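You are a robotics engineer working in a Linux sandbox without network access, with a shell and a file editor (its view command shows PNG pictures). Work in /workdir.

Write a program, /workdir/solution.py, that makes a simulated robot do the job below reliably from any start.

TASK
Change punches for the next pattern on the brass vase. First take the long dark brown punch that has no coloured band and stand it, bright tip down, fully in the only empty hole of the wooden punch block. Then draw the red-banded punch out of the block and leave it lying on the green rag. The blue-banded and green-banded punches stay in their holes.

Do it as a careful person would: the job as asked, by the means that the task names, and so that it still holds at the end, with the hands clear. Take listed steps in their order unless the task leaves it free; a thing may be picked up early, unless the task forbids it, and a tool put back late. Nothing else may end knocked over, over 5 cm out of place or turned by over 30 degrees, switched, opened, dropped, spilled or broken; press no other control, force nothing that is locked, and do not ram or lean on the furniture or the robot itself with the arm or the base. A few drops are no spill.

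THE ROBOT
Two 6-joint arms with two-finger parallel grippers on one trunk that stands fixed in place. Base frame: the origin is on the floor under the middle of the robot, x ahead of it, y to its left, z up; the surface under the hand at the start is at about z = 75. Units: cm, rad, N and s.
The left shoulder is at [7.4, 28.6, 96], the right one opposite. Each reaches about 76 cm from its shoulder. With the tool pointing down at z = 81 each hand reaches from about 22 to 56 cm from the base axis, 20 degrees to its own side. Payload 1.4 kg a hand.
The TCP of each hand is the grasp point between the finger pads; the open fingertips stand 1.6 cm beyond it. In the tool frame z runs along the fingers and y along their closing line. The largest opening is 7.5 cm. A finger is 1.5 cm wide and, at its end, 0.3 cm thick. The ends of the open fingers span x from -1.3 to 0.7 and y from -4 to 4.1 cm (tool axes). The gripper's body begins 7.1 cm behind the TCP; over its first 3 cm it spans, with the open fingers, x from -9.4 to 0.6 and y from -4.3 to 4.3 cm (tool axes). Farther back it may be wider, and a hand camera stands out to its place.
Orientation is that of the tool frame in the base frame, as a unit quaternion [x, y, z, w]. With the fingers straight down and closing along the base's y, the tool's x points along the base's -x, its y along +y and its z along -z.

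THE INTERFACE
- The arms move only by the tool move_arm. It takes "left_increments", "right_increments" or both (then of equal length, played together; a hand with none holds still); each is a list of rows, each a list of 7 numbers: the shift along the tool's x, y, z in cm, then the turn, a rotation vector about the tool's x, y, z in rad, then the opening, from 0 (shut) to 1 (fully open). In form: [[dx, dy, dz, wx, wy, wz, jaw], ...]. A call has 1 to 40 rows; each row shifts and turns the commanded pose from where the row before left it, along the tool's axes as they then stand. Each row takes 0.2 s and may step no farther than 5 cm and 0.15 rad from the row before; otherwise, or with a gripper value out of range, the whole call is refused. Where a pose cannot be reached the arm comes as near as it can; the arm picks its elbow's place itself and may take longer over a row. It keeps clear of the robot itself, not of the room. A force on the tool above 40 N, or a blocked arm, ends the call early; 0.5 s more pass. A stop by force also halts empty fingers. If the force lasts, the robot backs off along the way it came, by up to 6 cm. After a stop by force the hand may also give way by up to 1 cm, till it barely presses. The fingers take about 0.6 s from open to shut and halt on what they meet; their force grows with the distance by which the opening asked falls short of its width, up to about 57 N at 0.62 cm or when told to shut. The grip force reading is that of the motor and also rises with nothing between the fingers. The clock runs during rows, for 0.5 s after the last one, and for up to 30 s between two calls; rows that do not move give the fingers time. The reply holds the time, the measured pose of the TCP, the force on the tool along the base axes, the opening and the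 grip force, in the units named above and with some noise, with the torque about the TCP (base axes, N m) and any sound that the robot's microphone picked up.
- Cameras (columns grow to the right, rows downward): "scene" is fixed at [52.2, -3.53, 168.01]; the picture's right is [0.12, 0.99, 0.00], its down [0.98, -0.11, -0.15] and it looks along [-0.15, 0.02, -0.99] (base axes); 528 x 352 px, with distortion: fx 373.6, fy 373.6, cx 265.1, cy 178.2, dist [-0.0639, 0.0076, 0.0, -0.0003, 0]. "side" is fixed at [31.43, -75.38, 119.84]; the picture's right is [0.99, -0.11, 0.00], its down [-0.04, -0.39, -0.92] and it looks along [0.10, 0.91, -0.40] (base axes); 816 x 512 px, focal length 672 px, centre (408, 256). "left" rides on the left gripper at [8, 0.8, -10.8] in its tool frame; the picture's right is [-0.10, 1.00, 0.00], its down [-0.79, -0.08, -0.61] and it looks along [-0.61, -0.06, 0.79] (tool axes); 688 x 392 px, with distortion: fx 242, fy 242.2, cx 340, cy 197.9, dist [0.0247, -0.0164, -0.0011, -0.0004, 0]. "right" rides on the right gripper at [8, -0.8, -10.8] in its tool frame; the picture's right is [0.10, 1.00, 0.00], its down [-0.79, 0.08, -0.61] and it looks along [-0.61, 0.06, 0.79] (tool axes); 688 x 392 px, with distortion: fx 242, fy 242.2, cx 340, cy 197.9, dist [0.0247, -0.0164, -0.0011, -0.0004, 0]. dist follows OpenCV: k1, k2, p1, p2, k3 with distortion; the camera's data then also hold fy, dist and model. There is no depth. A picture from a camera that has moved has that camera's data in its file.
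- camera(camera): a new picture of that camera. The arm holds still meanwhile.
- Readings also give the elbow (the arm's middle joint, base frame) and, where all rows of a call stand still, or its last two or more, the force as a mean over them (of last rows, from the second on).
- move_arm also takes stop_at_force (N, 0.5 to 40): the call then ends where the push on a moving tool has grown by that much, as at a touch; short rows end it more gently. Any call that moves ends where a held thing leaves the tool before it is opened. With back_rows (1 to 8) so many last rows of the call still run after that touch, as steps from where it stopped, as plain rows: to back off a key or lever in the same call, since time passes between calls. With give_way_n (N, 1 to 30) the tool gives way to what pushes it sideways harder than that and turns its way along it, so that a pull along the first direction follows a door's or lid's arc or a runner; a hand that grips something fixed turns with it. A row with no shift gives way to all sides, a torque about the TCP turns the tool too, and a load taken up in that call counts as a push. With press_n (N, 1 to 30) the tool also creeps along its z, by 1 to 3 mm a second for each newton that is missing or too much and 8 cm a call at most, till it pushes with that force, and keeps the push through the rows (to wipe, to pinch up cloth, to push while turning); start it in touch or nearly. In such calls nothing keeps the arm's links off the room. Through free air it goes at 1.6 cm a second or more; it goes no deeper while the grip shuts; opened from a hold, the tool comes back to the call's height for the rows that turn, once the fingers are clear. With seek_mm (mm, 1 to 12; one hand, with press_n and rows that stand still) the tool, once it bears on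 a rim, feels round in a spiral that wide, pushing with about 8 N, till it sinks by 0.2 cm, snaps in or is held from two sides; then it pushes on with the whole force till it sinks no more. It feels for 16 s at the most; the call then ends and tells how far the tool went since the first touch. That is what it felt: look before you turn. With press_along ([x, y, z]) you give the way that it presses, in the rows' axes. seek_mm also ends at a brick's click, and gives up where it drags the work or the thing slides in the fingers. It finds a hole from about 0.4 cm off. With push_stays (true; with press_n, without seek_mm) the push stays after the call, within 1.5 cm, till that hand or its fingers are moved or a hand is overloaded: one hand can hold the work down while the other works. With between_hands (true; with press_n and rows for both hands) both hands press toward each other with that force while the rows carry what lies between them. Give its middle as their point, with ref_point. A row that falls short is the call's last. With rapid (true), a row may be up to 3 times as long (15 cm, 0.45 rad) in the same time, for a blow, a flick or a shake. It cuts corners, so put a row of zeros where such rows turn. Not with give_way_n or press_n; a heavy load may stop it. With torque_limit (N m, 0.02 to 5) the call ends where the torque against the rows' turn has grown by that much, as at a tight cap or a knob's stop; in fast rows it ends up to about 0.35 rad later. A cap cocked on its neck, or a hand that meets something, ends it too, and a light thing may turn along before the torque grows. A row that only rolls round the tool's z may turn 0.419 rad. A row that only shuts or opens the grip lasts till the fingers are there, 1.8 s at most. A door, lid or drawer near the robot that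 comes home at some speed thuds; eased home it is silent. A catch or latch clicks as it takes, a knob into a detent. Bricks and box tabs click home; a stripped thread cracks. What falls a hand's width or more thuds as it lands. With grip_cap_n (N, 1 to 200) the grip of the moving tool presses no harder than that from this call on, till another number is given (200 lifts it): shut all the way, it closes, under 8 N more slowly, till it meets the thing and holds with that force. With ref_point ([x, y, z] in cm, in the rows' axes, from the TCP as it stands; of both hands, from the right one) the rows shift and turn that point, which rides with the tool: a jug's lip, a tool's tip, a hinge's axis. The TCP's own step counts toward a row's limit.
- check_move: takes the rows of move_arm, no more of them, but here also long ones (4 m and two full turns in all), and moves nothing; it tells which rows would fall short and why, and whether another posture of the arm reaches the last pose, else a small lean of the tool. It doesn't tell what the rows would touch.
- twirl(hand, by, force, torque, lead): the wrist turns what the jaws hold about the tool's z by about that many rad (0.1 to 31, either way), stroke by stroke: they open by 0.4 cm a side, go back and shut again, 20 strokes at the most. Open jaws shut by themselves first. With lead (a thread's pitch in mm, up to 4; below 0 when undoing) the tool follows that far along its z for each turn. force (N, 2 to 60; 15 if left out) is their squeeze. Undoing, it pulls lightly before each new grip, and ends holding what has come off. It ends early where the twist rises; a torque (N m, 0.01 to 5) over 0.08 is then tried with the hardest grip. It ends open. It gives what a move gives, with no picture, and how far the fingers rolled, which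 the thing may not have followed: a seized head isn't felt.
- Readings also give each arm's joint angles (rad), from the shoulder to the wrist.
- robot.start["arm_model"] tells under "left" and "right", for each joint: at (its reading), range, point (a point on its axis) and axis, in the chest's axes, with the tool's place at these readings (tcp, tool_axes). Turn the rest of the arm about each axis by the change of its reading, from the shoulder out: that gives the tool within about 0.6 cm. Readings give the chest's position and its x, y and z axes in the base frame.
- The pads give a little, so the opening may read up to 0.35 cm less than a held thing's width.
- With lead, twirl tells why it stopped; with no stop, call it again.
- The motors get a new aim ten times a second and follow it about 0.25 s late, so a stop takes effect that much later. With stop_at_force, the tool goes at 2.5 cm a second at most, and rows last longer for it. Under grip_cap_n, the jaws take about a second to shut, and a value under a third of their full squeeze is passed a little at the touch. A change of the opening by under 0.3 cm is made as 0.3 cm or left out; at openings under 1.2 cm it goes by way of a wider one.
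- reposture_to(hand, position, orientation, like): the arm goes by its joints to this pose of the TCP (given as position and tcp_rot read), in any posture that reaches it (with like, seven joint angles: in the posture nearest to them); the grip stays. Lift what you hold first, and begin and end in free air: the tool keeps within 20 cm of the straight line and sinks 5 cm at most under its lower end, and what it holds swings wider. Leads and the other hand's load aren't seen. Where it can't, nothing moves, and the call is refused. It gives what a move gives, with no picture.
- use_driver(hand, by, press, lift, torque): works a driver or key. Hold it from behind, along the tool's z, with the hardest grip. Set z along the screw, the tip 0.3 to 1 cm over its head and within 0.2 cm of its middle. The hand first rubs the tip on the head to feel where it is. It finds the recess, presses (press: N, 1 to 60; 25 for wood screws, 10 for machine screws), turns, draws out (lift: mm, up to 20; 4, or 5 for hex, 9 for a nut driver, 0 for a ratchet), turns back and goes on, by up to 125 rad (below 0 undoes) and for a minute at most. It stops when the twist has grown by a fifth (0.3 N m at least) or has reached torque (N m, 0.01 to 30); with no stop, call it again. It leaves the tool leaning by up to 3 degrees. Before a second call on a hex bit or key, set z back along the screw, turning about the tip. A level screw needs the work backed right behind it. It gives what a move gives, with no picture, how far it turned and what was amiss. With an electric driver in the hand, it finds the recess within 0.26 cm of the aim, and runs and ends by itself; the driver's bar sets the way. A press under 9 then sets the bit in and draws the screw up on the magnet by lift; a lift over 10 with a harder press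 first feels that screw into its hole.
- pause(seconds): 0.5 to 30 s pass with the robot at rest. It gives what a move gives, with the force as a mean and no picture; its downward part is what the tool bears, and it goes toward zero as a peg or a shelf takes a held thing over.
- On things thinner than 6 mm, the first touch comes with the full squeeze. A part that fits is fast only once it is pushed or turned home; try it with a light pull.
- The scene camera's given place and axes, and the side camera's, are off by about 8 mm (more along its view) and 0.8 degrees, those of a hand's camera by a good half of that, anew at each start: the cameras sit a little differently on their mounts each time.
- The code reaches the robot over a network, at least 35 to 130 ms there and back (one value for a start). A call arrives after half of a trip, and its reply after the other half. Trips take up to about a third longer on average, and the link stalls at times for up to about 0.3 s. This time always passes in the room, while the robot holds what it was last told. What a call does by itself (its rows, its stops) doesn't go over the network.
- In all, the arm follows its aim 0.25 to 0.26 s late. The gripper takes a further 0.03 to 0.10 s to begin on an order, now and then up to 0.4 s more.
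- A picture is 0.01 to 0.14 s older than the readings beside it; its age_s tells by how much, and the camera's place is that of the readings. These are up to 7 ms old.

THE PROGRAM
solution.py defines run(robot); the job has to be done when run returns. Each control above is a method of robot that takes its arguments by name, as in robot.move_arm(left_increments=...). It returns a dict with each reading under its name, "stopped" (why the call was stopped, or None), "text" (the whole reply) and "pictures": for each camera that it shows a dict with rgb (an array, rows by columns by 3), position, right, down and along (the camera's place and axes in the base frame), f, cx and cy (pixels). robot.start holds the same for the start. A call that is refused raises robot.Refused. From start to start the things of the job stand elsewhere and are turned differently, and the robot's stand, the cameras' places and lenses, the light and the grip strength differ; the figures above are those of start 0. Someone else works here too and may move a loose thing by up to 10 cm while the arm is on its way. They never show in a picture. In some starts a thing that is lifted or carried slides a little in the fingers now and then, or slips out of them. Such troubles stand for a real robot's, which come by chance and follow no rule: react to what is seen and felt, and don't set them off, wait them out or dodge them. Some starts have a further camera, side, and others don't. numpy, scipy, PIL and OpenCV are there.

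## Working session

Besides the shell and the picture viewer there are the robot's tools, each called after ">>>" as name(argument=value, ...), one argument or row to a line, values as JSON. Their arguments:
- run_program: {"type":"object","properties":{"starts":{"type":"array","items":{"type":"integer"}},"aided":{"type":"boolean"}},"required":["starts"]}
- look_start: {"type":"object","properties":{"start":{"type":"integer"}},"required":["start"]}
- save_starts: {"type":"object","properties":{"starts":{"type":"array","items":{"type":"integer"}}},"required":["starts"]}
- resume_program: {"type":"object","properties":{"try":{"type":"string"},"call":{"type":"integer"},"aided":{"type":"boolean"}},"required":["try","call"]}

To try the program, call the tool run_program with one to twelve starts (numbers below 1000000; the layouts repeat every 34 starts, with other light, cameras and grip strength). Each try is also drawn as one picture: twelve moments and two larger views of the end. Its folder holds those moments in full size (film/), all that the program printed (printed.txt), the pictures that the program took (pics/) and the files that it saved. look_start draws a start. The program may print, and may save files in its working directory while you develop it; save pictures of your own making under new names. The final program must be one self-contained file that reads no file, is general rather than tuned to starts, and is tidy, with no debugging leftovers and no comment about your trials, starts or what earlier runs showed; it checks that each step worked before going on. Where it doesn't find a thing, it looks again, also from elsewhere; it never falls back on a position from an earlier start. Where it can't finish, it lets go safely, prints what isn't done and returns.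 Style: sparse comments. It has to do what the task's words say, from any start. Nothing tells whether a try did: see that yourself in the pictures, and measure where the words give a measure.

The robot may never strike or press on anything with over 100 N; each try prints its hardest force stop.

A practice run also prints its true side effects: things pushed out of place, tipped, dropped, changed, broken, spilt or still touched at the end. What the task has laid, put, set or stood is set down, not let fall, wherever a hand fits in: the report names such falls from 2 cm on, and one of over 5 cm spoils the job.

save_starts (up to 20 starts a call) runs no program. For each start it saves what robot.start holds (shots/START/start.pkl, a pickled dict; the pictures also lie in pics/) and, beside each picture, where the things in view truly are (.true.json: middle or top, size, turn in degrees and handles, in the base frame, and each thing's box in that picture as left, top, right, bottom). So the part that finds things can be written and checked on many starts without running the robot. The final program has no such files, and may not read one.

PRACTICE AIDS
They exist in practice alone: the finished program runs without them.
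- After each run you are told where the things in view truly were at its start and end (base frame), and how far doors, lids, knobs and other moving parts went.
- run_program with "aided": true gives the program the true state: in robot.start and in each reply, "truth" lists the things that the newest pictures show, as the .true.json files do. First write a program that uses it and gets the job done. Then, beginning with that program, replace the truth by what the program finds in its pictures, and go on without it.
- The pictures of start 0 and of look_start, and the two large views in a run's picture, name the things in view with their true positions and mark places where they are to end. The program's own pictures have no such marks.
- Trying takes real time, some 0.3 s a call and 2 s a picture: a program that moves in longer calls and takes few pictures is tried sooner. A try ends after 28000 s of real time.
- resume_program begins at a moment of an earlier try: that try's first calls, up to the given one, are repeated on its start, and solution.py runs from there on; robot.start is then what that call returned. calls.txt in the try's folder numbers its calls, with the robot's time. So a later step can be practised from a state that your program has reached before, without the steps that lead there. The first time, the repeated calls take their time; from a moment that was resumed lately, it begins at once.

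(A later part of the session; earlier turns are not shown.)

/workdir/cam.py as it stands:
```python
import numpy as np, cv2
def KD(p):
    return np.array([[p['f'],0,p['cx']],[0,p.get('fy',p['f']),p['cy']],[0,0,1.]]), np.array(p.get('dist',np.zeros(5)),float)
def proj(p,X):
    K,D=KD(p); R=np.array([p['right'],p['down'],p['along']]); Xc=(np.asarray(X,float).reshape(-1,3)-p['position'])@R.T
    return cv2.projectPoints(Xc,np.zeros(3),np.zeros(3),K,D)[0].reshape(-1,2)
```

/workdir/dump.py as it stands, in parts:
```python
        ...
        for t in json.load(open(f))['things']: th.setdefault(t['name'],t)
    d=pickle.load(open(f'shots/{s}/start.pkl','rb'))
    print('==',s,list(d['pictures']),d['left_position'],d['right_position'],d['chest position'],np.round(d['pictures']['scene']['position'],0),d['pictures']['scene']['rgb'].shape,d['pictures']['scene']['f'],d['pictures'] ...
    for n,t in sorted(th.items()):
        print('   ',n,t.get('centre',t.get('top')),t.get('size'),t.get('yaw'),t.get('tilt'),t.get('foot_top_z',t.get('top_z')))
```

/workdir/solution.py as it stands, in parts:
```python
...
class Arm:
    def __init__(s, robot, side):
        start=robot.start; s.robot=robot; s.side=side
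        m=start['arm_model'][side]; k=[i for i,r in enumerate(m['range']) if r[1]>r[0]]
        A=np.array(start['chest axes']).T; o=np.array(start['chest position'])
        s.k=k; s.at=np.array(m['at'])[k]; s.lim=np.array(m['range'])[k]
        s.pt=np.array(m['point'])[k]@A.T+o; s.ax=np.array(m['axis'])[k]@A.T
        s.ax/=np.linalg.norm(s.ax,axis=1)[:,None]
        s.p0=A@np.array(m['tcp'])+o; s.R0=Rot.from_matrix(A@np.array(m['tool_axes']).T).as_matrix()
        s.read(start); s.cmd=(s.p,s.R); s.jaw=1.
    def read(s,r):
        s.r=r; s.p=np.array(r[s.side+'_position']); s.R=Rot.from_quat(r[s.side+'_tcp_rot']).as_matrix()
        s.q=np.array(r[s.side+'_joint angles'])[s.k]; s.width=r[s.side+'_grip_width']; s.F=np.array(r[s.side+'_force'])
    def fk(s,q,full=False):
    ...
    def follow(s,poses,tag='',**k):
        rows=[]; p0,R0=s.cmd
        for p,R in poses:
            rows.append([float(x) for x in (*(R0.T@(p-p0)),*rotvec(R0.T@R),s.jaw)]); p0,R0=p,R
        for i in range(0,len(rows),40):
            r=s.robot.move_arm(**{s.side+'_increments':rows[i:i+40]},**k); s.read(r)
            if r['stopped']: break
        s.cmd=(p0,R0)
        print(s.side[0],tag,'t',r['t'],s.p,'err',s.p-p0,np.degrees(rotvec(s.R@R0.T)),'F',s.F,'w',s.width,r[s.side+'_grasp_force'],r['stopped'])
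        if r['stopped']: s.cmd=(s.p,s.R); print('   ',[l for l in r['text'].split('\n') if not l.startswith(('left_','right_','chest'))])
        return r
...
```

View /workdir/m0.png

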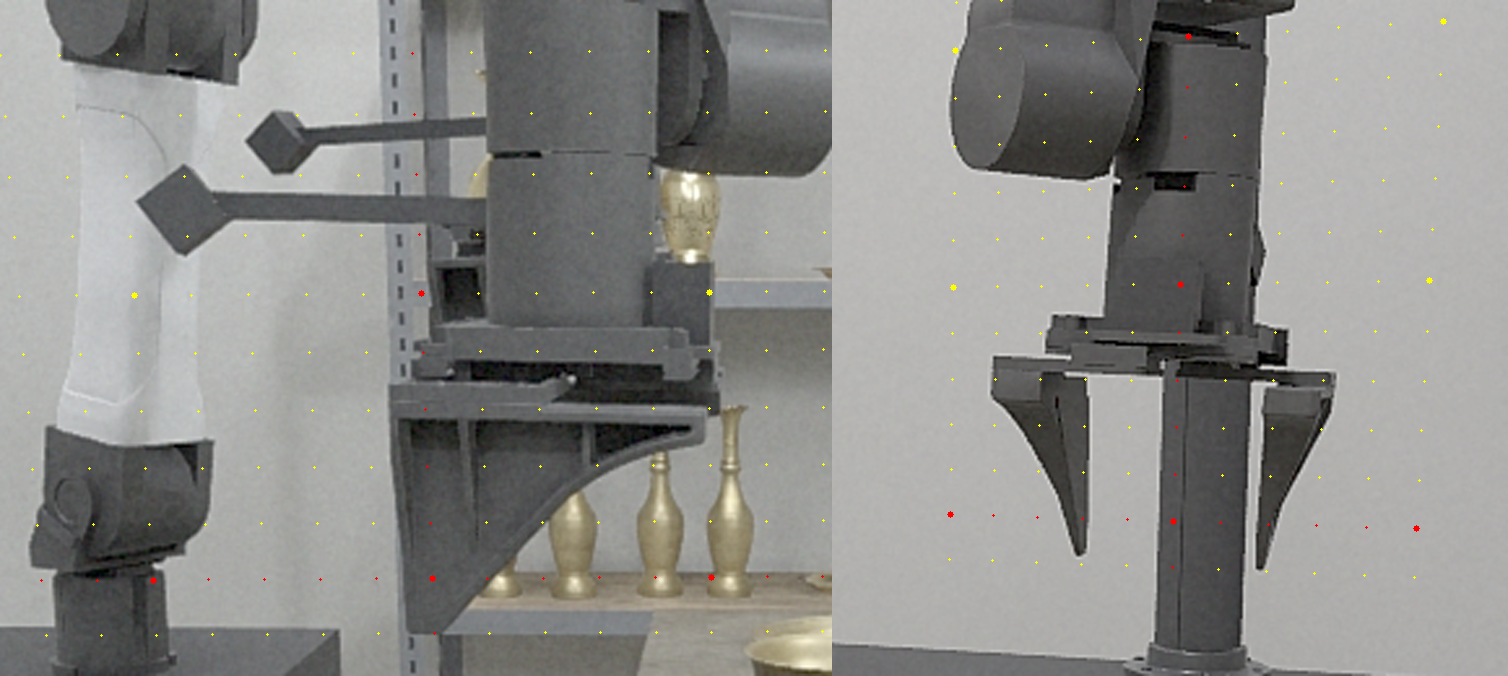

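```bash
cd /workdir; cat > motion.py <<'E'
import numpy as np
from scipy.spatial.transform import Rotation

UP = np.array([0.0, 0.0, 1.0])
FULL_OPENING = 7.5
JOINT_PLAY = np.array([3, 9, 5, 4, 4, 5]) * 1e-3


def unit(v):
    return v / np.linalg.norm(v, axis=-1, keepdims=True)


def turn(vector):
    return Rotation.from_rotvec(vector).as_matrix()


def turn_vector(matrix):
    return Rotation.from_matrix(matrix).as_rotvec()


def heading(degrees):
    return np.array([np.cos(np.radians(degrees)), np.sin(np.radians(degrees)), 0.0])


def bearing(v):
    return np.degrees(np.arctan2(v[1], v[0]))


def pointing(azimuth, dip):
    """Tool axes with the fingers toward azimuth and dip degrees below level, camera beneath."""
    z = heading(azimuth) * np.cos(np.radians(dip)) - UP * np.sin(np.radians(dip))
    y = heading(azimuth + 90)
    return np.c_[np.cross(y, z), y, z]


class Arm:
    def __init__(self, robot, side):
        self.robot, self.side = robot, side
        start = robot.start
        model = start["arm_model"][side]
        chest, origin = np.array(start["chest axes"]).T, np.array(start["chest position"])
        self.used = [i for i, (low, high) in enumerate(model["range"]) if high > low]
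        self.zero = np.array(model["at"])[self.used]
        self.low, self.high = np.array(model["range"])[self.used].T
        self.pivots = np.array(model["point"])[self.used] @ chest.T + origin
        self.axes = unit(np.array(model["axis"])[self.used] @ chest.T)
        self.tcp = chest @ model["tcp"] + origin
        self.tool = turn(turn_vector(chest @ np.array(model["tool_axes"]).T))
        self.read(start)
        self.aim = self.q.copy()
        self.slack = np.zeros(6)
        self.opening = FULL_OPENING

    def read(self, reply):
        self.p = np.array(reply[self.side + "_position"])
        self.R = Rotation.from_quat(reply[self.side + "_tcp_rot"]).as_matrix()
        self.q = np.array(reply[self.side + "_joint angles"])[self.used]
        self.width = reply[self.side + "_grip_width"]

    def forward(self, q):
        """TCP, tool axes, joint pivots and joint axes for one posture or a stack of them."""
        lead = q.shape[:-1]
        steps = turn(((q - self.zero)[..., None] * self.axes).reshape(-1, 3)).reshape(*lead, 6, 3, 3)
        R, shift, pivots, axes = np.broadcast_to(np.eye(3), (*lead, 3, 3)), 0.0, [], []
        for i in range(6):
            pivots.append(R @ self.pivots[i] + shift)
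            axes.append(R @ self.axes[i])
            R = R @ steps[..., i, :, :]
            shift = pivots[-1] - R @ self.pivots[i]
        return R @ self.tcp + shift, R @ self.tool, np.stack(pivots, -2), np.stack(axes, -2)

    def nearest(self, p, R, seed, margin=0.04):
        """Postures nearest to the given poses, and by how much they miss."""
        q = np.broadcast_to(seed, (*p.shape[:-1], 6)).astype(float)
        for _ in range(40):
            tcp, tool, pivots, axes = self.forward(q)
            error = np.concatenate([p - tcp, 20 * turn_vector(R @ tool.swapaxes(-1, -2))], -1)
            if np.abs(error).max() < 0.005:
                break
            J = np.concatenate([np.cross(axes, tcp[..., None, :] - pivots), 20 * axes], -1)
            step = np.linalg.solve(J @ J.swapaxes(-1, -2) + 0.5 * np.eye(6), J @ error[..., None])[..., 0]
            step /= np.maximum(1, np.abs(step).max(-1, keepdims=True) / 0.4)
            q = np.clip(q + step, self.low + margin, self.high - margin)
        return q, np.linalg.norm(error, axis=-1)

    def postures(self, p, R, margin=0.1):
        """Postures for a stack of poses, and which of them reach."""
        seeds = np.array([[0.5, 0.7, 1.5, 0.7, 1.57, roll] for roll in (0, -1.5, 1.5)])
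        q, miss = self.nearest(np.repeat(p[:, None], 3, 1).reshape(-1, 3), np.repeat(R, 3, 0),
                               np.tile(seeds, (len(p), 1)), margin)
        best = 3 * np.arange(len(p)) + miss.reshape(-1, 3).argmin(1)
        return q[best], miss[best] < 0.1

    def play(self, *aims, step=2.5):
        path = [self.aim]
        for aim in aims:
            p, R, _, _ = self.forward(np.linspace(path[-1], aim, 13))
            longest = np.linalg.norm(np.diff(p, axis=0), axis=1).max() / step
            widest = np.linalg.norm(turn_vector(R[:-1].swapaxes(1, 2) @ R[1:]), axis=1).max() / min(0.05 * step, 0.13)
            path.extend(np.linspace(path[-1], aim, int(12 * max(longest, widest)) + 2)[1:])
        p, R, _, _ = self.forward(np.array(path))
        back = R[:-1].swapaxes(1, 2)
        rows = np.c_[(back @ np.diff(p, axis=0)[..., None])[..., 0], turn_vector(back @ R[1:]),
                     np.full(len(back), self.opening / FULL_OPENING)]
        before, change = self.q, path[-1] - self.aim
        for first in range(0, len(rows), 40):
            reply = self.robot.move_arm(**{self.side + "_increments": rows[first:first + 40].tolist()})
            self.read(reply)
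            if reply["stopped"]:
                break
        moved = self.q - before
        self.slack = np.where(np.abs(moved) > 0.0025, np.sign(moved), np.clip(self.slack + change / JOINT_PLAY, -1, 1))
        self.aim = self.q.copy() if reply["stopped"] else path[-1]
        return not reply["stopped"]

    def nudge(self, p, R, step=1.0):
        """One move toward a pose close by, allowing for the friction in each joint."""
        tcp, tool, _, _ = self.forward(self.q)
        goal, _ = self.nearest(tcp + p - self.p, R @ self.R.T @ tool, self.q, 0.02)
        error = goal - self.q
        change = np.where(np.abs(error) > 0.0015, error + JOINT_PLAY * (np.sign(error) - self.slack), 0)
        return self.play(np.clip(self.aim + change, self.low + 0.01, self.high - 0.01), step=step)

    def servo(self, place, R, point=np.zeros(3), within=0.2, tries=4, step=1.0):
        """Brings a point that rides with the tool to a place."""
        for _ in range(tries):
            if self.miss(place, R, point) < within:
                return True
            self.nudge(place - R @ point, R, step)
        return self.miss(place, R, point) < within

    def miss(self, place, R, point):
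        off = (self.p + self.R @ point - place) * [1, 1, 0.5]
        return max(np.linalg.norm(off), 8 * np.linalg.norm(turn_vector(R @ self.R.T)))

    def relax(self):
        self.play(self.q.copy())

    def set_opening(self, opening):
        self.opening = opening
        self.play(self.aim)

    def sink(self, place, R, point, step=0.6):
        """Lowers the point toward a place; True if something stopped it on the way."""
        stalls = 0
        while True:
            height = (self.p + self.R @ point)[2]
            if height < place[2] + 0.1:
                return False
            self.nudge(np.r_[place[:2], height - step] - R @ point, R, 0.5)
            stalls = stalls + 1 if height - (self.p + self.R @ point)[2] < 0.25 * step else 0
            if stalls == 2:
                self.relax()
                return True
E
cat > devlog.py <<'E'

import pickle as _pk, sys as _sys
np.set_printoptions(precision=2, suppress=True, linewidth=200)
class Recorder:
    def __init__(s, robot):
        s.r = robot; s.start = robot.start; s.Refused = robot.Refused; s.calls = []; s.n = 0
        s.truth = {t['name']: t for t in robot.start.get('truth', [])}
    def __getattr__(s, name):
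        def call(**k):
            r = getattr(s.r, name)(**k)
            for t in r.get('truth', []): s.truth[t['name']] = t
            f = _sys._getframe(1); st = []
            while f and len(st) < 5 and f.f_code.co_name not in ('run', '<module>'):
                st.append(f.f_code.co_name); f = f.f_back
            s.calls.append((name, k, r, st))
            i = len(s.calls)
            if name == 'move_arm':
                a = 'left' if 'left_increments' in k else 'right'
                odd = [l for l in r['text'].split('\n') if not l.startswith(('left_', 'right_', 'chest', 't:', 'truth')) and 'joints allow' not in l]
                print(f"   #{i} {a[0]} {'<'.join(st[1:4])} n={len(k[a+'_increments'])} t={r['t']} {r[a+'_position']} F{r[a+'_force']} w={r[a+'_grip_width']}", *[o[:250] for o in odd])
            elif name == 'camera':
                print(f"   #{i} camera {k['camera']}", *[(n[:4], s.truth[n]['centre'], s.truth[n]['yaw'], s.truth[n]['tilt']) for n in ('dark chasing punch', 'red-banded punch', 'wooden punch block') if any(t['name'] == n for t in r.get('truth', []))])
            return r
        return call
_run = run
def run(robot):
    rec = Recorder(robot)
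    try: _run(rec)
    finally: _pk.dump((robot.start, rec.calls), open('log.pkl', 'wb'))
E
cat > proto.py <<'E'

def run(robot):
    L,A=Arm(robot,'left'),Arm(robot,'right'); T=robot.truth
    def pic(c): robot.camera(camera=c)
    def swing(a,p,R,step=3):
        q,ok=a.postures(np.array([p],float),R[None]); 
        if not ok[0]: print('NO IK',p)
        a.play(q[0],step=step)
    def observe(H,az,el=35,dist=27):
        R=pointing(az,el+17); cam=H-dist*(heading(az)*np.cos(np.radians(el))-UP*np.sin(np.radians(el)))
        swing(L,cam-R@[8,.8,-10.8],R); pic('left')
    swing(L,[26,42,100],pointing(20,80)); swing(A,[26,-45,100],pointing(-20,80)); pic('scene')
    d=T['dark chasing punch']; az=d['yaw']; t=heading(az); c=np.array(d['centre'])
    H=np.array(T['fourth punch block hole']['top']); H[2]=80.5
    lean=15; R=pointing(az+180,90+lean); g=c-3*t; G=np.array([0,0,1.1])
    swing(A,g+8*UP-R@G,R); pic('right'); A.set_opening(3.8)
    A.servo(g+2.5*UP,R,G); pic('right')
    print('touch',A.sink(g-1.5*UP,R,G), A.p+A.R@G); pic('right')
    A.set_opening(0); pic('right'); pic('side')
    tip=A.R.T@(c+6.25*t-A.p); print('tip in hand',tip)
    A.servo(g+3*UP,R,G,.5,2); pic('right')
    R=pointing(65,lean)
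    swing(A,H+[-4,-14,6]-pointing(az+180,100)@tip,pointing(az+180,100),2)
    swing(A,H+[-2,-10,3]-R@tip,R,2)
    A.servo(H+2*UP,R,tip); pic('right'); pic('side')
    L.opening=4
    observe(H,5); observe(H,-55)
    d=T['dark chasing punch']; e=H[:2]-np.array(d['centre'])[:2]; print('true err',e)
    if np.linalg.norm(e)>3: return
    goal=A.p+A.R@tip+np.r_[e,-1]; A.servo(goal,R,tip,.15); pic('left')
    print('seat',A.sink(goal-7*UP,R,tip), A.p+A.R@tip); pic('left'); pic('side')
    A.set_opening(3); pic('left')
    A.servo(A.p-6*R[:,2],R,tries=1); pic('left'); pic('right'); observe(H,5)
    swing(L,[26,42,100],pointing(20,80))
    d=T['red-banded punch']; c=np.array(d['centre']); g=c+3.3*UP+[-.3,0,0]
    R=pointing(15,lean); G=np.array([0,0,.5]); p=g-R@G
    A.servo(A.p+7*UP,A.R,tries=1); swing(A,p-8*R[:,2]+3*UP,R); pic('right')
    A.servo(p-4*R[:,2],R); pic('right'); A.servo(p,R); pic('right')
    A.set_opening(0); A.relax(); pic('right'); pic('side')
    mid=A.R.T@(c-A.p); p=A.p
    for h in (1.5,3,4.5,6.5): A.nudge(p+h*UP,R)
    pic('right'); A.nudge(p+12*UP-4*heading(15),R,2)
    rag=np.array(T['green rag']['centre']); az=82; t=heading(az)
    for roll in range(0,40,5):
        R=turn(-t*np.radians(roll))@pointing(az+180,90+lean)
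        if R[0,2]<pointing(az+180,90+lean)[0,2]: R=turn(t*np.radians(roll))@pointing(az+180,90+lean)
        if A.postures(np.array([rag+9*UP-R@mid,rag-R@mid]),np.array([R,R]))[1].all(): break
    print('roll',roll)
    swing(A,rag+[-14,3,14]-pointing(35,40)@mid,pointing(35,40),2)
    swing(A,rag+9*UP-R@mid,R,2); pic('right'); pic('scene'); pic('side')
    A.servo(rag+4.5*UP,R,mid); pic('right')
    print('laid',A.sink(rag-1*UP,R,mid),A.p+A.R@mid); pic('right'); pic('side')
    A.set_opening(2.4); pic('right'); A.servo(A.p-6*R[:,2],R,tries=1); pic('right')
    swing(A,[26,-45,100],pointing(-20,80)); pic('scene'); pic('side')
E
cat motion.py proto.py devlog.py > solution.py
cat > mont.py <<'E'
import pickle,sys,glob,numpy as np,cv2
from PIL import Image
def montage(ims,cols,w,labels=None,out='m0.png'):
    h=max(int(im.shape[0]*w/im.shape[1]) for im in ims); rows=-(-len(ims)//cols)
    W=np.zeros((rows*h,cols*w,3),np.uint8)
    for i,im in enumerate(ims):
        r=cv2.resize(im,(w,int(im.shape[0]*w/im.shape[1])),interpolation=cv2.INTER_AREA if w<im.shape[1] else cv2.INTER_CUBIC)
        if labels: cv2.putText(r,labels[i],(4,14),0,.45,(255,255,0),1)
        W[i//cols*h:i//cols*h+r.shape[0],i%cols*w:i%cols*w+w]=r
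    Image.fromarray(W).save(out)
def load(run):
    return pickle.load(open(glob.glob(f'runs/{run}*/log.pkl')[0],'rb'))
if __name__=='__main__':
    st,L=load(sys.argv[1]); ix=list(map(int,sys.argv[4:]))
    montage([L[i-1][2]['pictures'][L[i-1][1]['camera']]['rgb'] for i in ix],int(sys.argv[2]),int(sys.argv[3]),[f"{i} {L[i-1][1]['camera']}" for i in ix])
E
```

```text
(no output)
```

>>> run_program(
  starts=[14],
  aided=true,
)

```text
start 14: the program ran to its end; ended at 102 s after 94 calls; force stops 0; side effects: none; picture: runs/006_start14/film.png
truly, at the start (base frame, cm): dark chasing punch middle [48.1, -18.0, 75.6], turned 114.0 degrees; fourth punch block hole top [50.0, 5.2, 76.2], turned -90.0 degrees; red-banded punch middle [49.6, 18.3, 81.9], turned 45.0 degrees; green rag middle [66.6, -10.9, 76.0], its own corners [[72.9, -3.8, 75.2], [75.2, -8.6, 75.9], [64.0, -23.7, 75.4], [69.6, -11.1, 77.3]], 52% lying open; green-banded punch middle [50.0, 9.7, 81.9], turned 147.0 degrees; blue-banded punch middle [50.0, 13.9, 81.9], turned 88.0 degrees; wooden punch block middle [50.0, 12.0, 77.7], turned -90.0 degrees; brown felt dauber middle [64.0, 20.0, 77.1], turned -90.0 degrees; wooden-handled scriber middle [54.6, 33.2, 75.6], turned -87.0 degrees
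truly, at the end (base frame, cm): dark chasing punch middle [49.2, -0.6, 75.6], turned -3.0 degrees; fourth punch block hole top [50.0, 4.9, 76.2], turned -89.0 degrees; red-banded punch middle [67.3, -13.1, 75.7], turned 75.0 degrees; green rag middle [66.8, -10.7, 75.7], its own corners [[72.8, -2.8, 75.3], [76.6, -9.8, 75.1], [63.1, -23.6, 75.4], [69.5, -10.7, 76.3]], 58% lying open; wooden-handled scriber middle [54.6, 33.2, 75.6], turned -87.0 degrees; plain brass bowl middle [50.0, 62.0, 78.0], turned -90.0 degrees; blue-banded punch middle [49.9, 13.5, 81.9], turned 88.0 degrees; green-banded punch middle [49.6, 8.8, 81.9], turned 73.0 degrees
.2, -0.6, 75.6], -3.0, 180) ('red-', [66.5, -12.7, 85.0], 77.0, 108) ('wood', [49.9, 11.7, 77.7], -89.0, 0)
   #71 camera scene ('dark', [49.2, -0.6, 75.6], -3.0, 180) ('red-', [66.5, -12.7, 85.0], 77.0, 108) ('wood', [49.9, 11.7, 77.7], -89.0, 0)
   #72 camera side ('dark', [49.2, -0.6, 75.6], -3.0, 180) ('red-', [66.5, -12.7, 85.0], 77.0, 108) ('wood', [49.9, 11.7, 77.7], -89.0, 0)
   #73 r nudge<servo n=5 t=84.0 [66.08, -14.77, 81.04] F[-2.8, 0.2, 1.3] w=1.08
   #74 r nudge<servo n=1 t=84.8 [66.25, -14.75, 81.21] F[6.5, 2.1, -0.5] w=1.08
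   #75 camera right ('dark', [49.2, -0.6, 75.6], -3.0, 180) ('red-', [66.8, -12.9, 80.3], 76.0, 108) ('wood', [49.9, 11.7, 77.7], -89.0, 0)
   #76 r nudge<sink n=2 t=85.8 [66.18, -14.78, 80.52] F[-10.5, -1.6, -0.3] w=1.08
   #77 r nudge<sink n=2 t=86.8 [66.12, -14.78, 79.73] F[-6.3, 0.3, 1.4] w=1.08
   #78 r nudge<sink n=2 t=87.8 [66.1, -14.78, 79.0] F[-7.9, -0.9, 0.9] w=1.08
   #79 r nudge<sink n=2 t=88.7 [66.42, -14.77, 78.33] F[1.0, 0.9, 0.5] w=1.08
   #80 r nudge<sink n=2 t=89.7 [66.32, -14.8, 78.07] F[0.0, 0.7, 1.3] w=1.08
   #81 r nudge<sink n=1 t=90.5 [66.23, -14.8, 77.51] F[-8.8, -1.7, 0.0] w=1.08
   #82 r nudge<sink n=3 t=91.7 [66.5, -14.79, 77.33] F[-6.9, -0.2, 2.5] w=1.08
   #83 r nudge<sink n=2 t=92.8 [66.68, -14.78, 77.27] F[-7.9, -1.5, 3.8] w=1.08
   #84 r nudge<sink n=2 t=93.9 [66.51, -14.47, 77.3] F[2.5, 0.0, 1.8] w=1.08
   #85 r relax<sink n=1 t=94.7 [66.6, -14.39, 77.42] F[6.9, 0.9, -1.4] w=1.08
laid True [ 66.92 -10.51  76.72]
   #86 camera right ('dark', [49.2, -0.6, 75.6], -3.0, 180) ('red-', [67.2, -12.9, 76.5], 76.0, 108) ('wood', [49.9, 11.7, 77.7], -89.0, 0)
   #87 camera side ('dark', [49.2, -0.6, 75.6], -3.0, 180) ('red-', [67.2, -12.9, 76.5], 76.0, 108) ('wood', [49.9, 11.7, 77.7], -89.0, 0)
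   #88 r set_opening n=1 t=95.8 [66.84, -14.38, 77.61] F[2.8, -0.5, -1.2] w=2.39
   #89 camera right ('dark', [49.2, -0.6, 75.6], -3.0, 180) ('red-', [67.4, -13.1, 75.7], 76.0, 89) ('wood', [49.9, 11.7, 77.7], -89.0, 0)
   #90 r nudge<servo n=6 t=97.7 [63.77, -15.79, 81.37] F[9.5, 0.8, -2.5] w=2.39
   #91 camera right ('dark', [49.2, -0.6, 75.6], -3.0, 180) ('red-', [67.3, -13.1, 75.7], 75.0, 89) ('wood', [49.9, 11.7, 77.7], -89.0, 0)
   #92 r swing n=19 t=102.1 [26.34, -44.92, 99.93] F[5.4, -0.9, 2.3] w=2.39
   #93 camera scene ('dark', [49.2, -0.6, 75.6], -3.0, 180) ('red-', [67.3, -13.1, 75.7], 75.0, 89)
   #94 camera side ('dark', [49.2, -0.6, 75.6], -3.0, 180) ('red-', [67.3, -13.1, 75.7], 75.0, 89)
```

```bash
cd /workdir; sed -e "s/('red-.*//" runs/006_start14/printed.txt | cut -c1-250 | sed -n '5,72p'; grep camera runs/006_start14/printed.txt | awk '{printf "%s %s, ",$1,$3}'
```

```text
   #5 camera right ('dark', [48.1, -18.0, 75.6], 114.0, 0) 
   #6 r set_opening n=1 t=9.4 [49.51, -21.18, 84.9] F[-5.8, -0.1, -0.5] w=3.8
   #7 r nudge<servo n=7 t=11.5 [49.31, -21.03, 79.24] F[-8.0, -0.3, 1.2] w=3.8
   #8 camera right ('dark', [48.1, -18.0, 75.6], 114.0, 0) 
   #9 r nudge<sink n=1 t=12.4 [49.41, -21.03, 78.62] F[-6.7, 0.2, 0.8] w=3.8
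   #10 r nudge<sink n=2 t=13.3 [49.62, -21.0, 78.1] F[0.2, -0.7, 1.6] w=3.8
   #11 r nudge<sink n=2 t=14.3 [49.2, -20.93, 77.25] F[-1.3, -1.4, -0.3] w=3.8
   #12 r nudge<sink n=2 t=15.3 [49.67, -21.05, 76.85] F[-6.3, 1.2, 1.5] w=3.8
   #13 r nudge<sink n=3 t=16.5 [49.78, -20.91, 76.66] F[4.1, -1.6, 3.5] w=3.8
   #14 r nudge<sink n=2 t=17.4 [49.75, -20.92, 76.6] F[0.7, -1.8, 4.8] w=3.8
   #15 r nudge<sink n=2 t=18.4 [49.78, -20.95, 76.56] F[5.6, -0.5, 6.0] w=3.8
   #16 r relax<sink n=2 t=19.4 [49.76, -20.95, 76.67] F[-8.2, 0.0, 1.2] w=3.8
touch True [ 49.66 -20.68  75.61]
   #17 camera right ('dark', [48.1, -18.0, 75.6], 114.0, 0) 
   #18 r set_opening n=1 t=20.4 [49.81, -20.97, 76.69] F[-1.5, -0.1, 1.1] w=1.22
   #19 camera right ('dark', [48.7, -17.7, 75.6], 111.0, 0) 
   #20 camera side ('dark', [48.7, -17.7, 75.6], 111.0, 0) 
tip in hand [ 9.04 -0.4   3.56]
   #21 r nudge<servo n=3 t=21.8 [49.04, -21.15, 78.42] F[2.6, -0.3, -4.4] w=1.22
   #22 r nudge<servo n=2 t=22.8 [49.45, -21.15, 79.72] F[-6.7, 0.1, -1.9] w=1.22
   #23 camera right ('dark', [48.3, -17.8, 78.3], 112.0, 5) 
   #24 r swing n=5 t=24.5 [49.93, -17.57, 87.21] F[5.2, 0.5, -2.7] w=1.22
   #25 r swing n=28 t=30.7 [47.05, -5.78, 92.05] F[3.6, 1.1, -3.6] w=1.22
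   #26 r nudge<servo n=11 t=33.4 [49.1, 4.36, 92.34] F[-2.9, -2.0, 0.9] w=1.22
   #27 camera right ('dark', [49.8, 5.4, 87.9], 83.0, 98) 
   #28 camera side ('dark', [49.8, 5.4, 87.9], 83.0, 98) 
   #29 l swing<observe n=19 t=38.1 [41.34, 5.52, 92.65] F[-3.0, 10.8, 0.2] w=3.97
   #30 camera left ('dark', [50.0, 5.3, 87.9], 83.0, 98) 
   #31 l swing<observe n=9 t=40.5 [44.05, 12.14, 92.09] F[6.3, -3.6, 0.8] w=4.01
   #32 camera left ('dark', [50.0, 5.2, 87.7], 85.0, 97) 
true err [0. 0.]
   #33 r nudge<servo n=2 t=41.6 [49.25, 4.34, 91.47] F[0.4, -1.0, 1.8] w=1.22
   #34 r nudge<servo n=1 t=42.4 [48.97, 4.3, 91.1] F[-3.6, -2.0, 0.8] w=1.22
   #35 r nudge<servo n=1 t=43.2 [48.97, 4.38, 91.17] F[-1.9, -2.7, 2.6] w=1.22
   #36 r nudge<servo n=1 t=44.0 [48.94, 4.42, 91.17] F[-2.3, -1.3, 1.1] w=1.22
   #37 camera left ('dark', [49.7, 5.5, 86.7], 83.0, 97) 
   #38 r nudge<sink n=2 t=45.0 [49.1, 4.49, 91.08] F[-1.6, -2.0, 2.0] w=1.22
   #39 r nudge<sink n=2 t=46.0 [49.2, 4.6, 91.06] F[-1.8, -2.4, 2.4] w=1.22
   #40 r relax<sink n=1 t=46.8 [49.22, 4.56, 91.13] F[1.2, 0.3, -1.4] w=1.22
seat True [50.22  5.47 81.5 ]
   #41 camera left ('dark', [50.0, 5.7, 86.7], 77.0, 98) 
   #42 camera side ('dark', [50.0, 5.7, 86.7], 77.0, 98) 
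   #43 r set_opening n=1 t=47.9 [49.21, 4.58, 91.12] F[0.2, 0.0, -1.0] w=3.0
   #44 camera left ('dark', [49.3, -0.4, 75.7], -1.0, 177) 
   #45 r nudge<servo n=7 t=50.0 [46.96, -0.62, 92.44] F[4.2, 3.4, -2.1] w=3.0
   #46 camera left ('dark', [49.2, -0.6, 75.6], -3.0, 180) 
   #47 camera right ('dark', [49.2, -0.6, 75.6], -3.0, 180) 
   #48 l swing<observe n=9 t=52.6 [41.03, 3.72, 92.66] F[2.0, -2.8, 1.1] w=4.01
   #49 camera left ('dark', [49.2, -0.6, 75.6], -3.0, 180) 
   #50 l swing n=19 t=57.1 [26.15, 42.03, 100.07] F[-0.2, -0.7, -1.4] w=4.01
   #51 r nudge<servo n=8 t=59.3 [46.81, -0.69, 99.15] F[-2.5, -0.7, -3.2] w=3.0
   #52 r swing n=9 t=61.7 [41.23, 15.93, 90.6] F[-0.2, -1.7, 2.3] w=3.0
   #53 camera right ('dark', [49.2, -0.6, 75.6], -3.0, 180) 
   #54 r nudge<servo n=7 t=63.7 [44.99, 17.23, 86.37] F[-2.8, -4.4, 1.9] w=3.0
   #55 camera right ('dark', [49.2, -0.6, 75.6], -3.0, 180) 
   #56 r nudge<servo n=5 t=65.4 [48.97, 18.13, 85.58] F[-5.0, -6.8, 2.5] w=3.0
   #57 camera right ('dark', [49.2, -0.6, 75.6], -3.0, 180) 
   #58 r set_opening n=1 t=66.4 [48.94, 18.37, 85.73] F[-1.6, -2.4, 1.1] w=1.1
   #59 r relax n=1 t=67.2 [48.84, 18.49, 85.78] F[1.3, 2.3, 0.7] w=1.1
   #60 camera right ('dark', [49.2, -0.6, 75.6], -3.0, 180) 
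   #61 camera side ('dark', [49.2, -0.6, 75.6], -3.0, 180) 
   #62 r nudge n=2 t=68.3 [48.72, 18.51, 85.95] F[-0.1, -1.1, -4.0] w=1.1
   #63 r nudge n=3 t=69.6 [48.83, 18.24, 88.42] F[3.9, 6.1, -1.9] w=1.1
   #64 r nudge n=2 t=70.6 [48.76, 18.34, 90.15] F[-3.3, -7.0, -1.7] w=1.1
   #65 r nudge n=3 t=71.7 [48.87, 18.46, 92.14] F[-1.6, -3.0, -3.5] w=1.1
   #66 camera right ('dark', [49.2, -0.6, 75.6], -3.0, 180) 
   #67 r nudge n=4 t=73.2 [45.23, 17.38, 98.22] F[3.5, 5.5, -1.6] w=1.08
roll 20
#3 scene, #5 right, #8 right, #17 right, #19 right, #20 side, #23 right, #27 right, #28 side, #30 left, #32 left, #37 left, #41 left, #42 side, #44 left, #46 left, #47 right, #49 left, #53 right, #55 right, #57 right, #60 right, #61 side, #66 right, #70 right, #71 scene, #72 side, #75 right, #86 right, #87 side, #89 right, #91 right, #93 scene, #94 side, 
```

```bash
cd /workdir; python3 mont.py 006 3 600 17 19 27 30 32 41 57 70 75 87 91 94
```

```text
(no output)
```

View /workdir/m0.png

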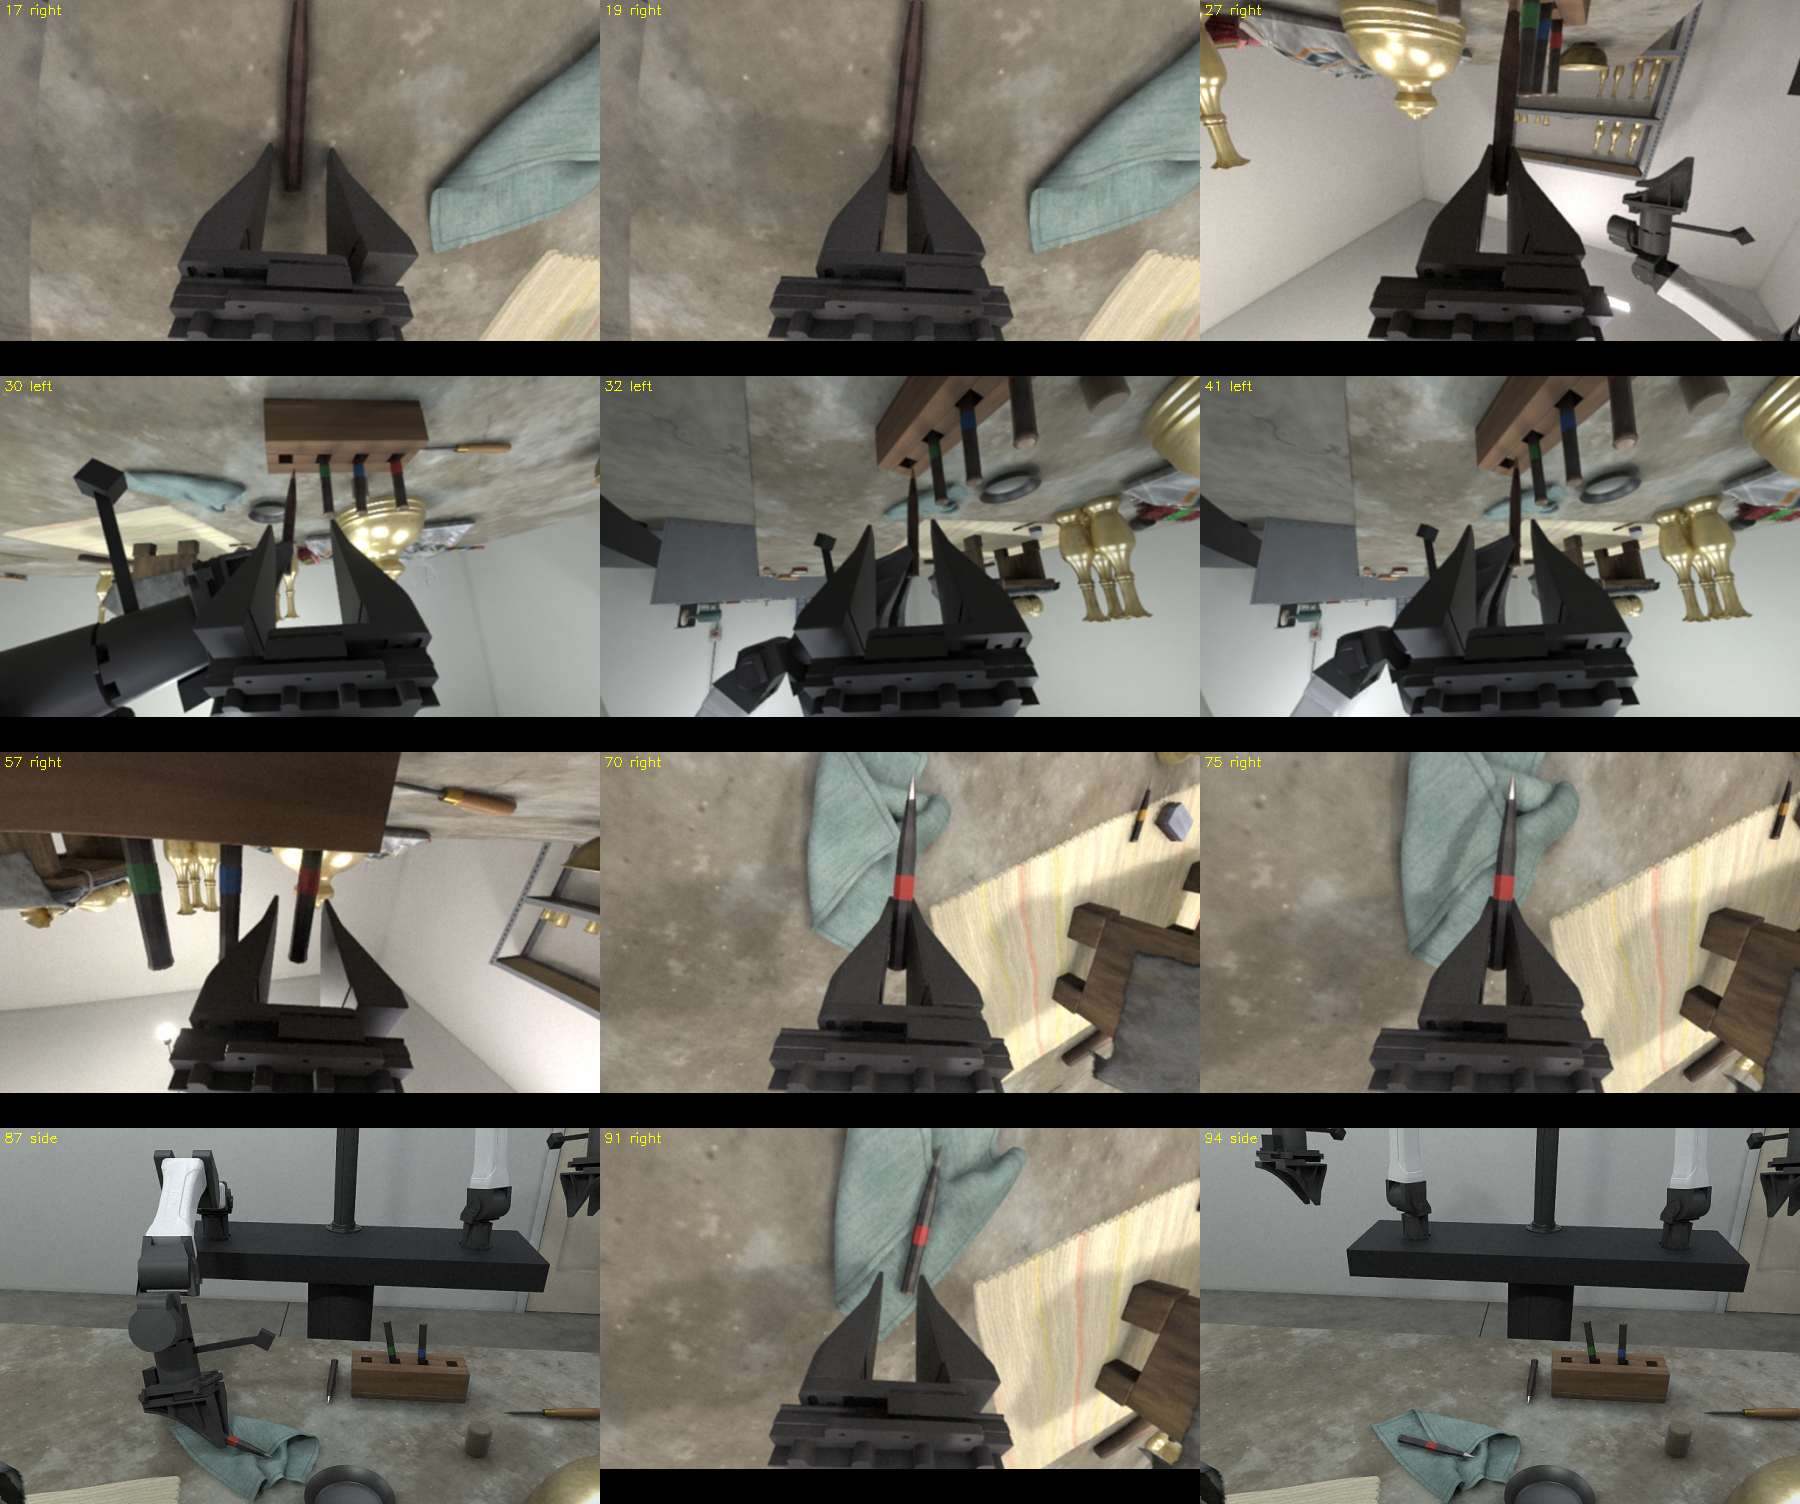

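```bash
cd /workdir; python3 - <<'E'
from cam import *
from mont import *
import json,glob
np.set_printoptions(precision=2,suppress=True,linewidth=200)
st,L=load('006')
for i in (23,27,32,41,60,66,70,75,86,91):
    print(i,[(t['name'][:4],t['centre'],t['foot_top_z'],t['yaw'],t['tilt']) for t in L[i-1][2]['truth'] if t['name'].startswith('dark ch' if i<50 else 'red-')])
S={}
def col(p,X):
    uv=proj(p,X); h,w=p['rgb'].shape[:2]; ok=(uv[:,0]>1)&(uv[:,0]<w-2)&(uv[:,1]>1)&(uv[:,1]<h-2)
    uv=np.int32(np.round(uv[ok])); return p['rgb'][uv[:,1],uv[:,0]].astype(float)+4
def lab(c): c=np.log(c); return np.c_[c.mean(1),c[:,0]-c[:,1],c[:,2]-c[:,1]]
tiles=[]
for s in range(20):
    d=pickle.load(open(f'shots/{s}/start.pkl','rb'))
    row=[]
    for c in ['scene','right','left']:
        p=d['pictures'][c]
        g=np.mgrid[38:70:.5,-40:40:.5].reshape(2,-1).T; f=lab(col(p,np.c_[g,np.full(len(g),75)]))
        f=f[f[:,0]>np.percentile(f[:,0],75)-.5]; ref=np.median(f,0)
        S.setdefault(c,[]).append(ref)
        if s in (1,7,12,18) and c!='left':
            F=lab(cv2.GaussianBlur(p['rgb'],(0,0),.8).reshape(-1,3)+4.).reshape(*p['rgb'].shape)-ref
            im=np.clip(128+F[...,[1,0,2]]*[300,80,300],0,255).astype(np.uint8)
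            tiles.append(np.hstack([np.repeat(im[...,k:k+1],3,2) for k in (1,0,2)]))
for c in S: print(c,np.min(S[c],0),np.max(S[c],0))
montage(tiles[:6],1,1600)
E
```

```text
23 [('dark', [48.3, -17.8, 78.3], [77.0, 79.5], 112.0, 5)]
27 [('dark', [49.8, 5.4, 87.9], [81.6, 94.2], 83.0, 98)]
32 [('dark', [50.0, 5.2, 87.7], [81.4, 94.0], 85.0, 97)]
41 [('dark', [50.0, 5.7, 86.7], [80.4, 93.0], 77.0, 98)]
60 [('red-', [49.6, 18.3, 81.9], [76.1, 87.7], 20.0, 91)]
66 [('red-', [49.7, 18.1, 88.2], [82.4, 94.0], 12.0, 90)]
70 [('red-', [66.5, -12.7, 85.0], [83.0, 86.9], 77.0, 108)]
75 [('red-', [66.8, -12.9, 80.3], [78.4, 82.2], 76.0, 108)]
86 [('red-', [67.2, -12.9, 76.5], [74.5, 78.4], 76.0, 108)]
91 [('red-', [67.3, -13.1, 75.7], [75.1, 76.4], 75.0, 89)]
scene [ 4.53 -0.03 -0.13] [ 4.91  0.06 -0.02]
right [ 4.66 -0.05 -0.15] [ 4.96  0.11 -0.06]
left [ 4.7  -0.01 -0.14] [ 5.06  0.06 -0.07]
```

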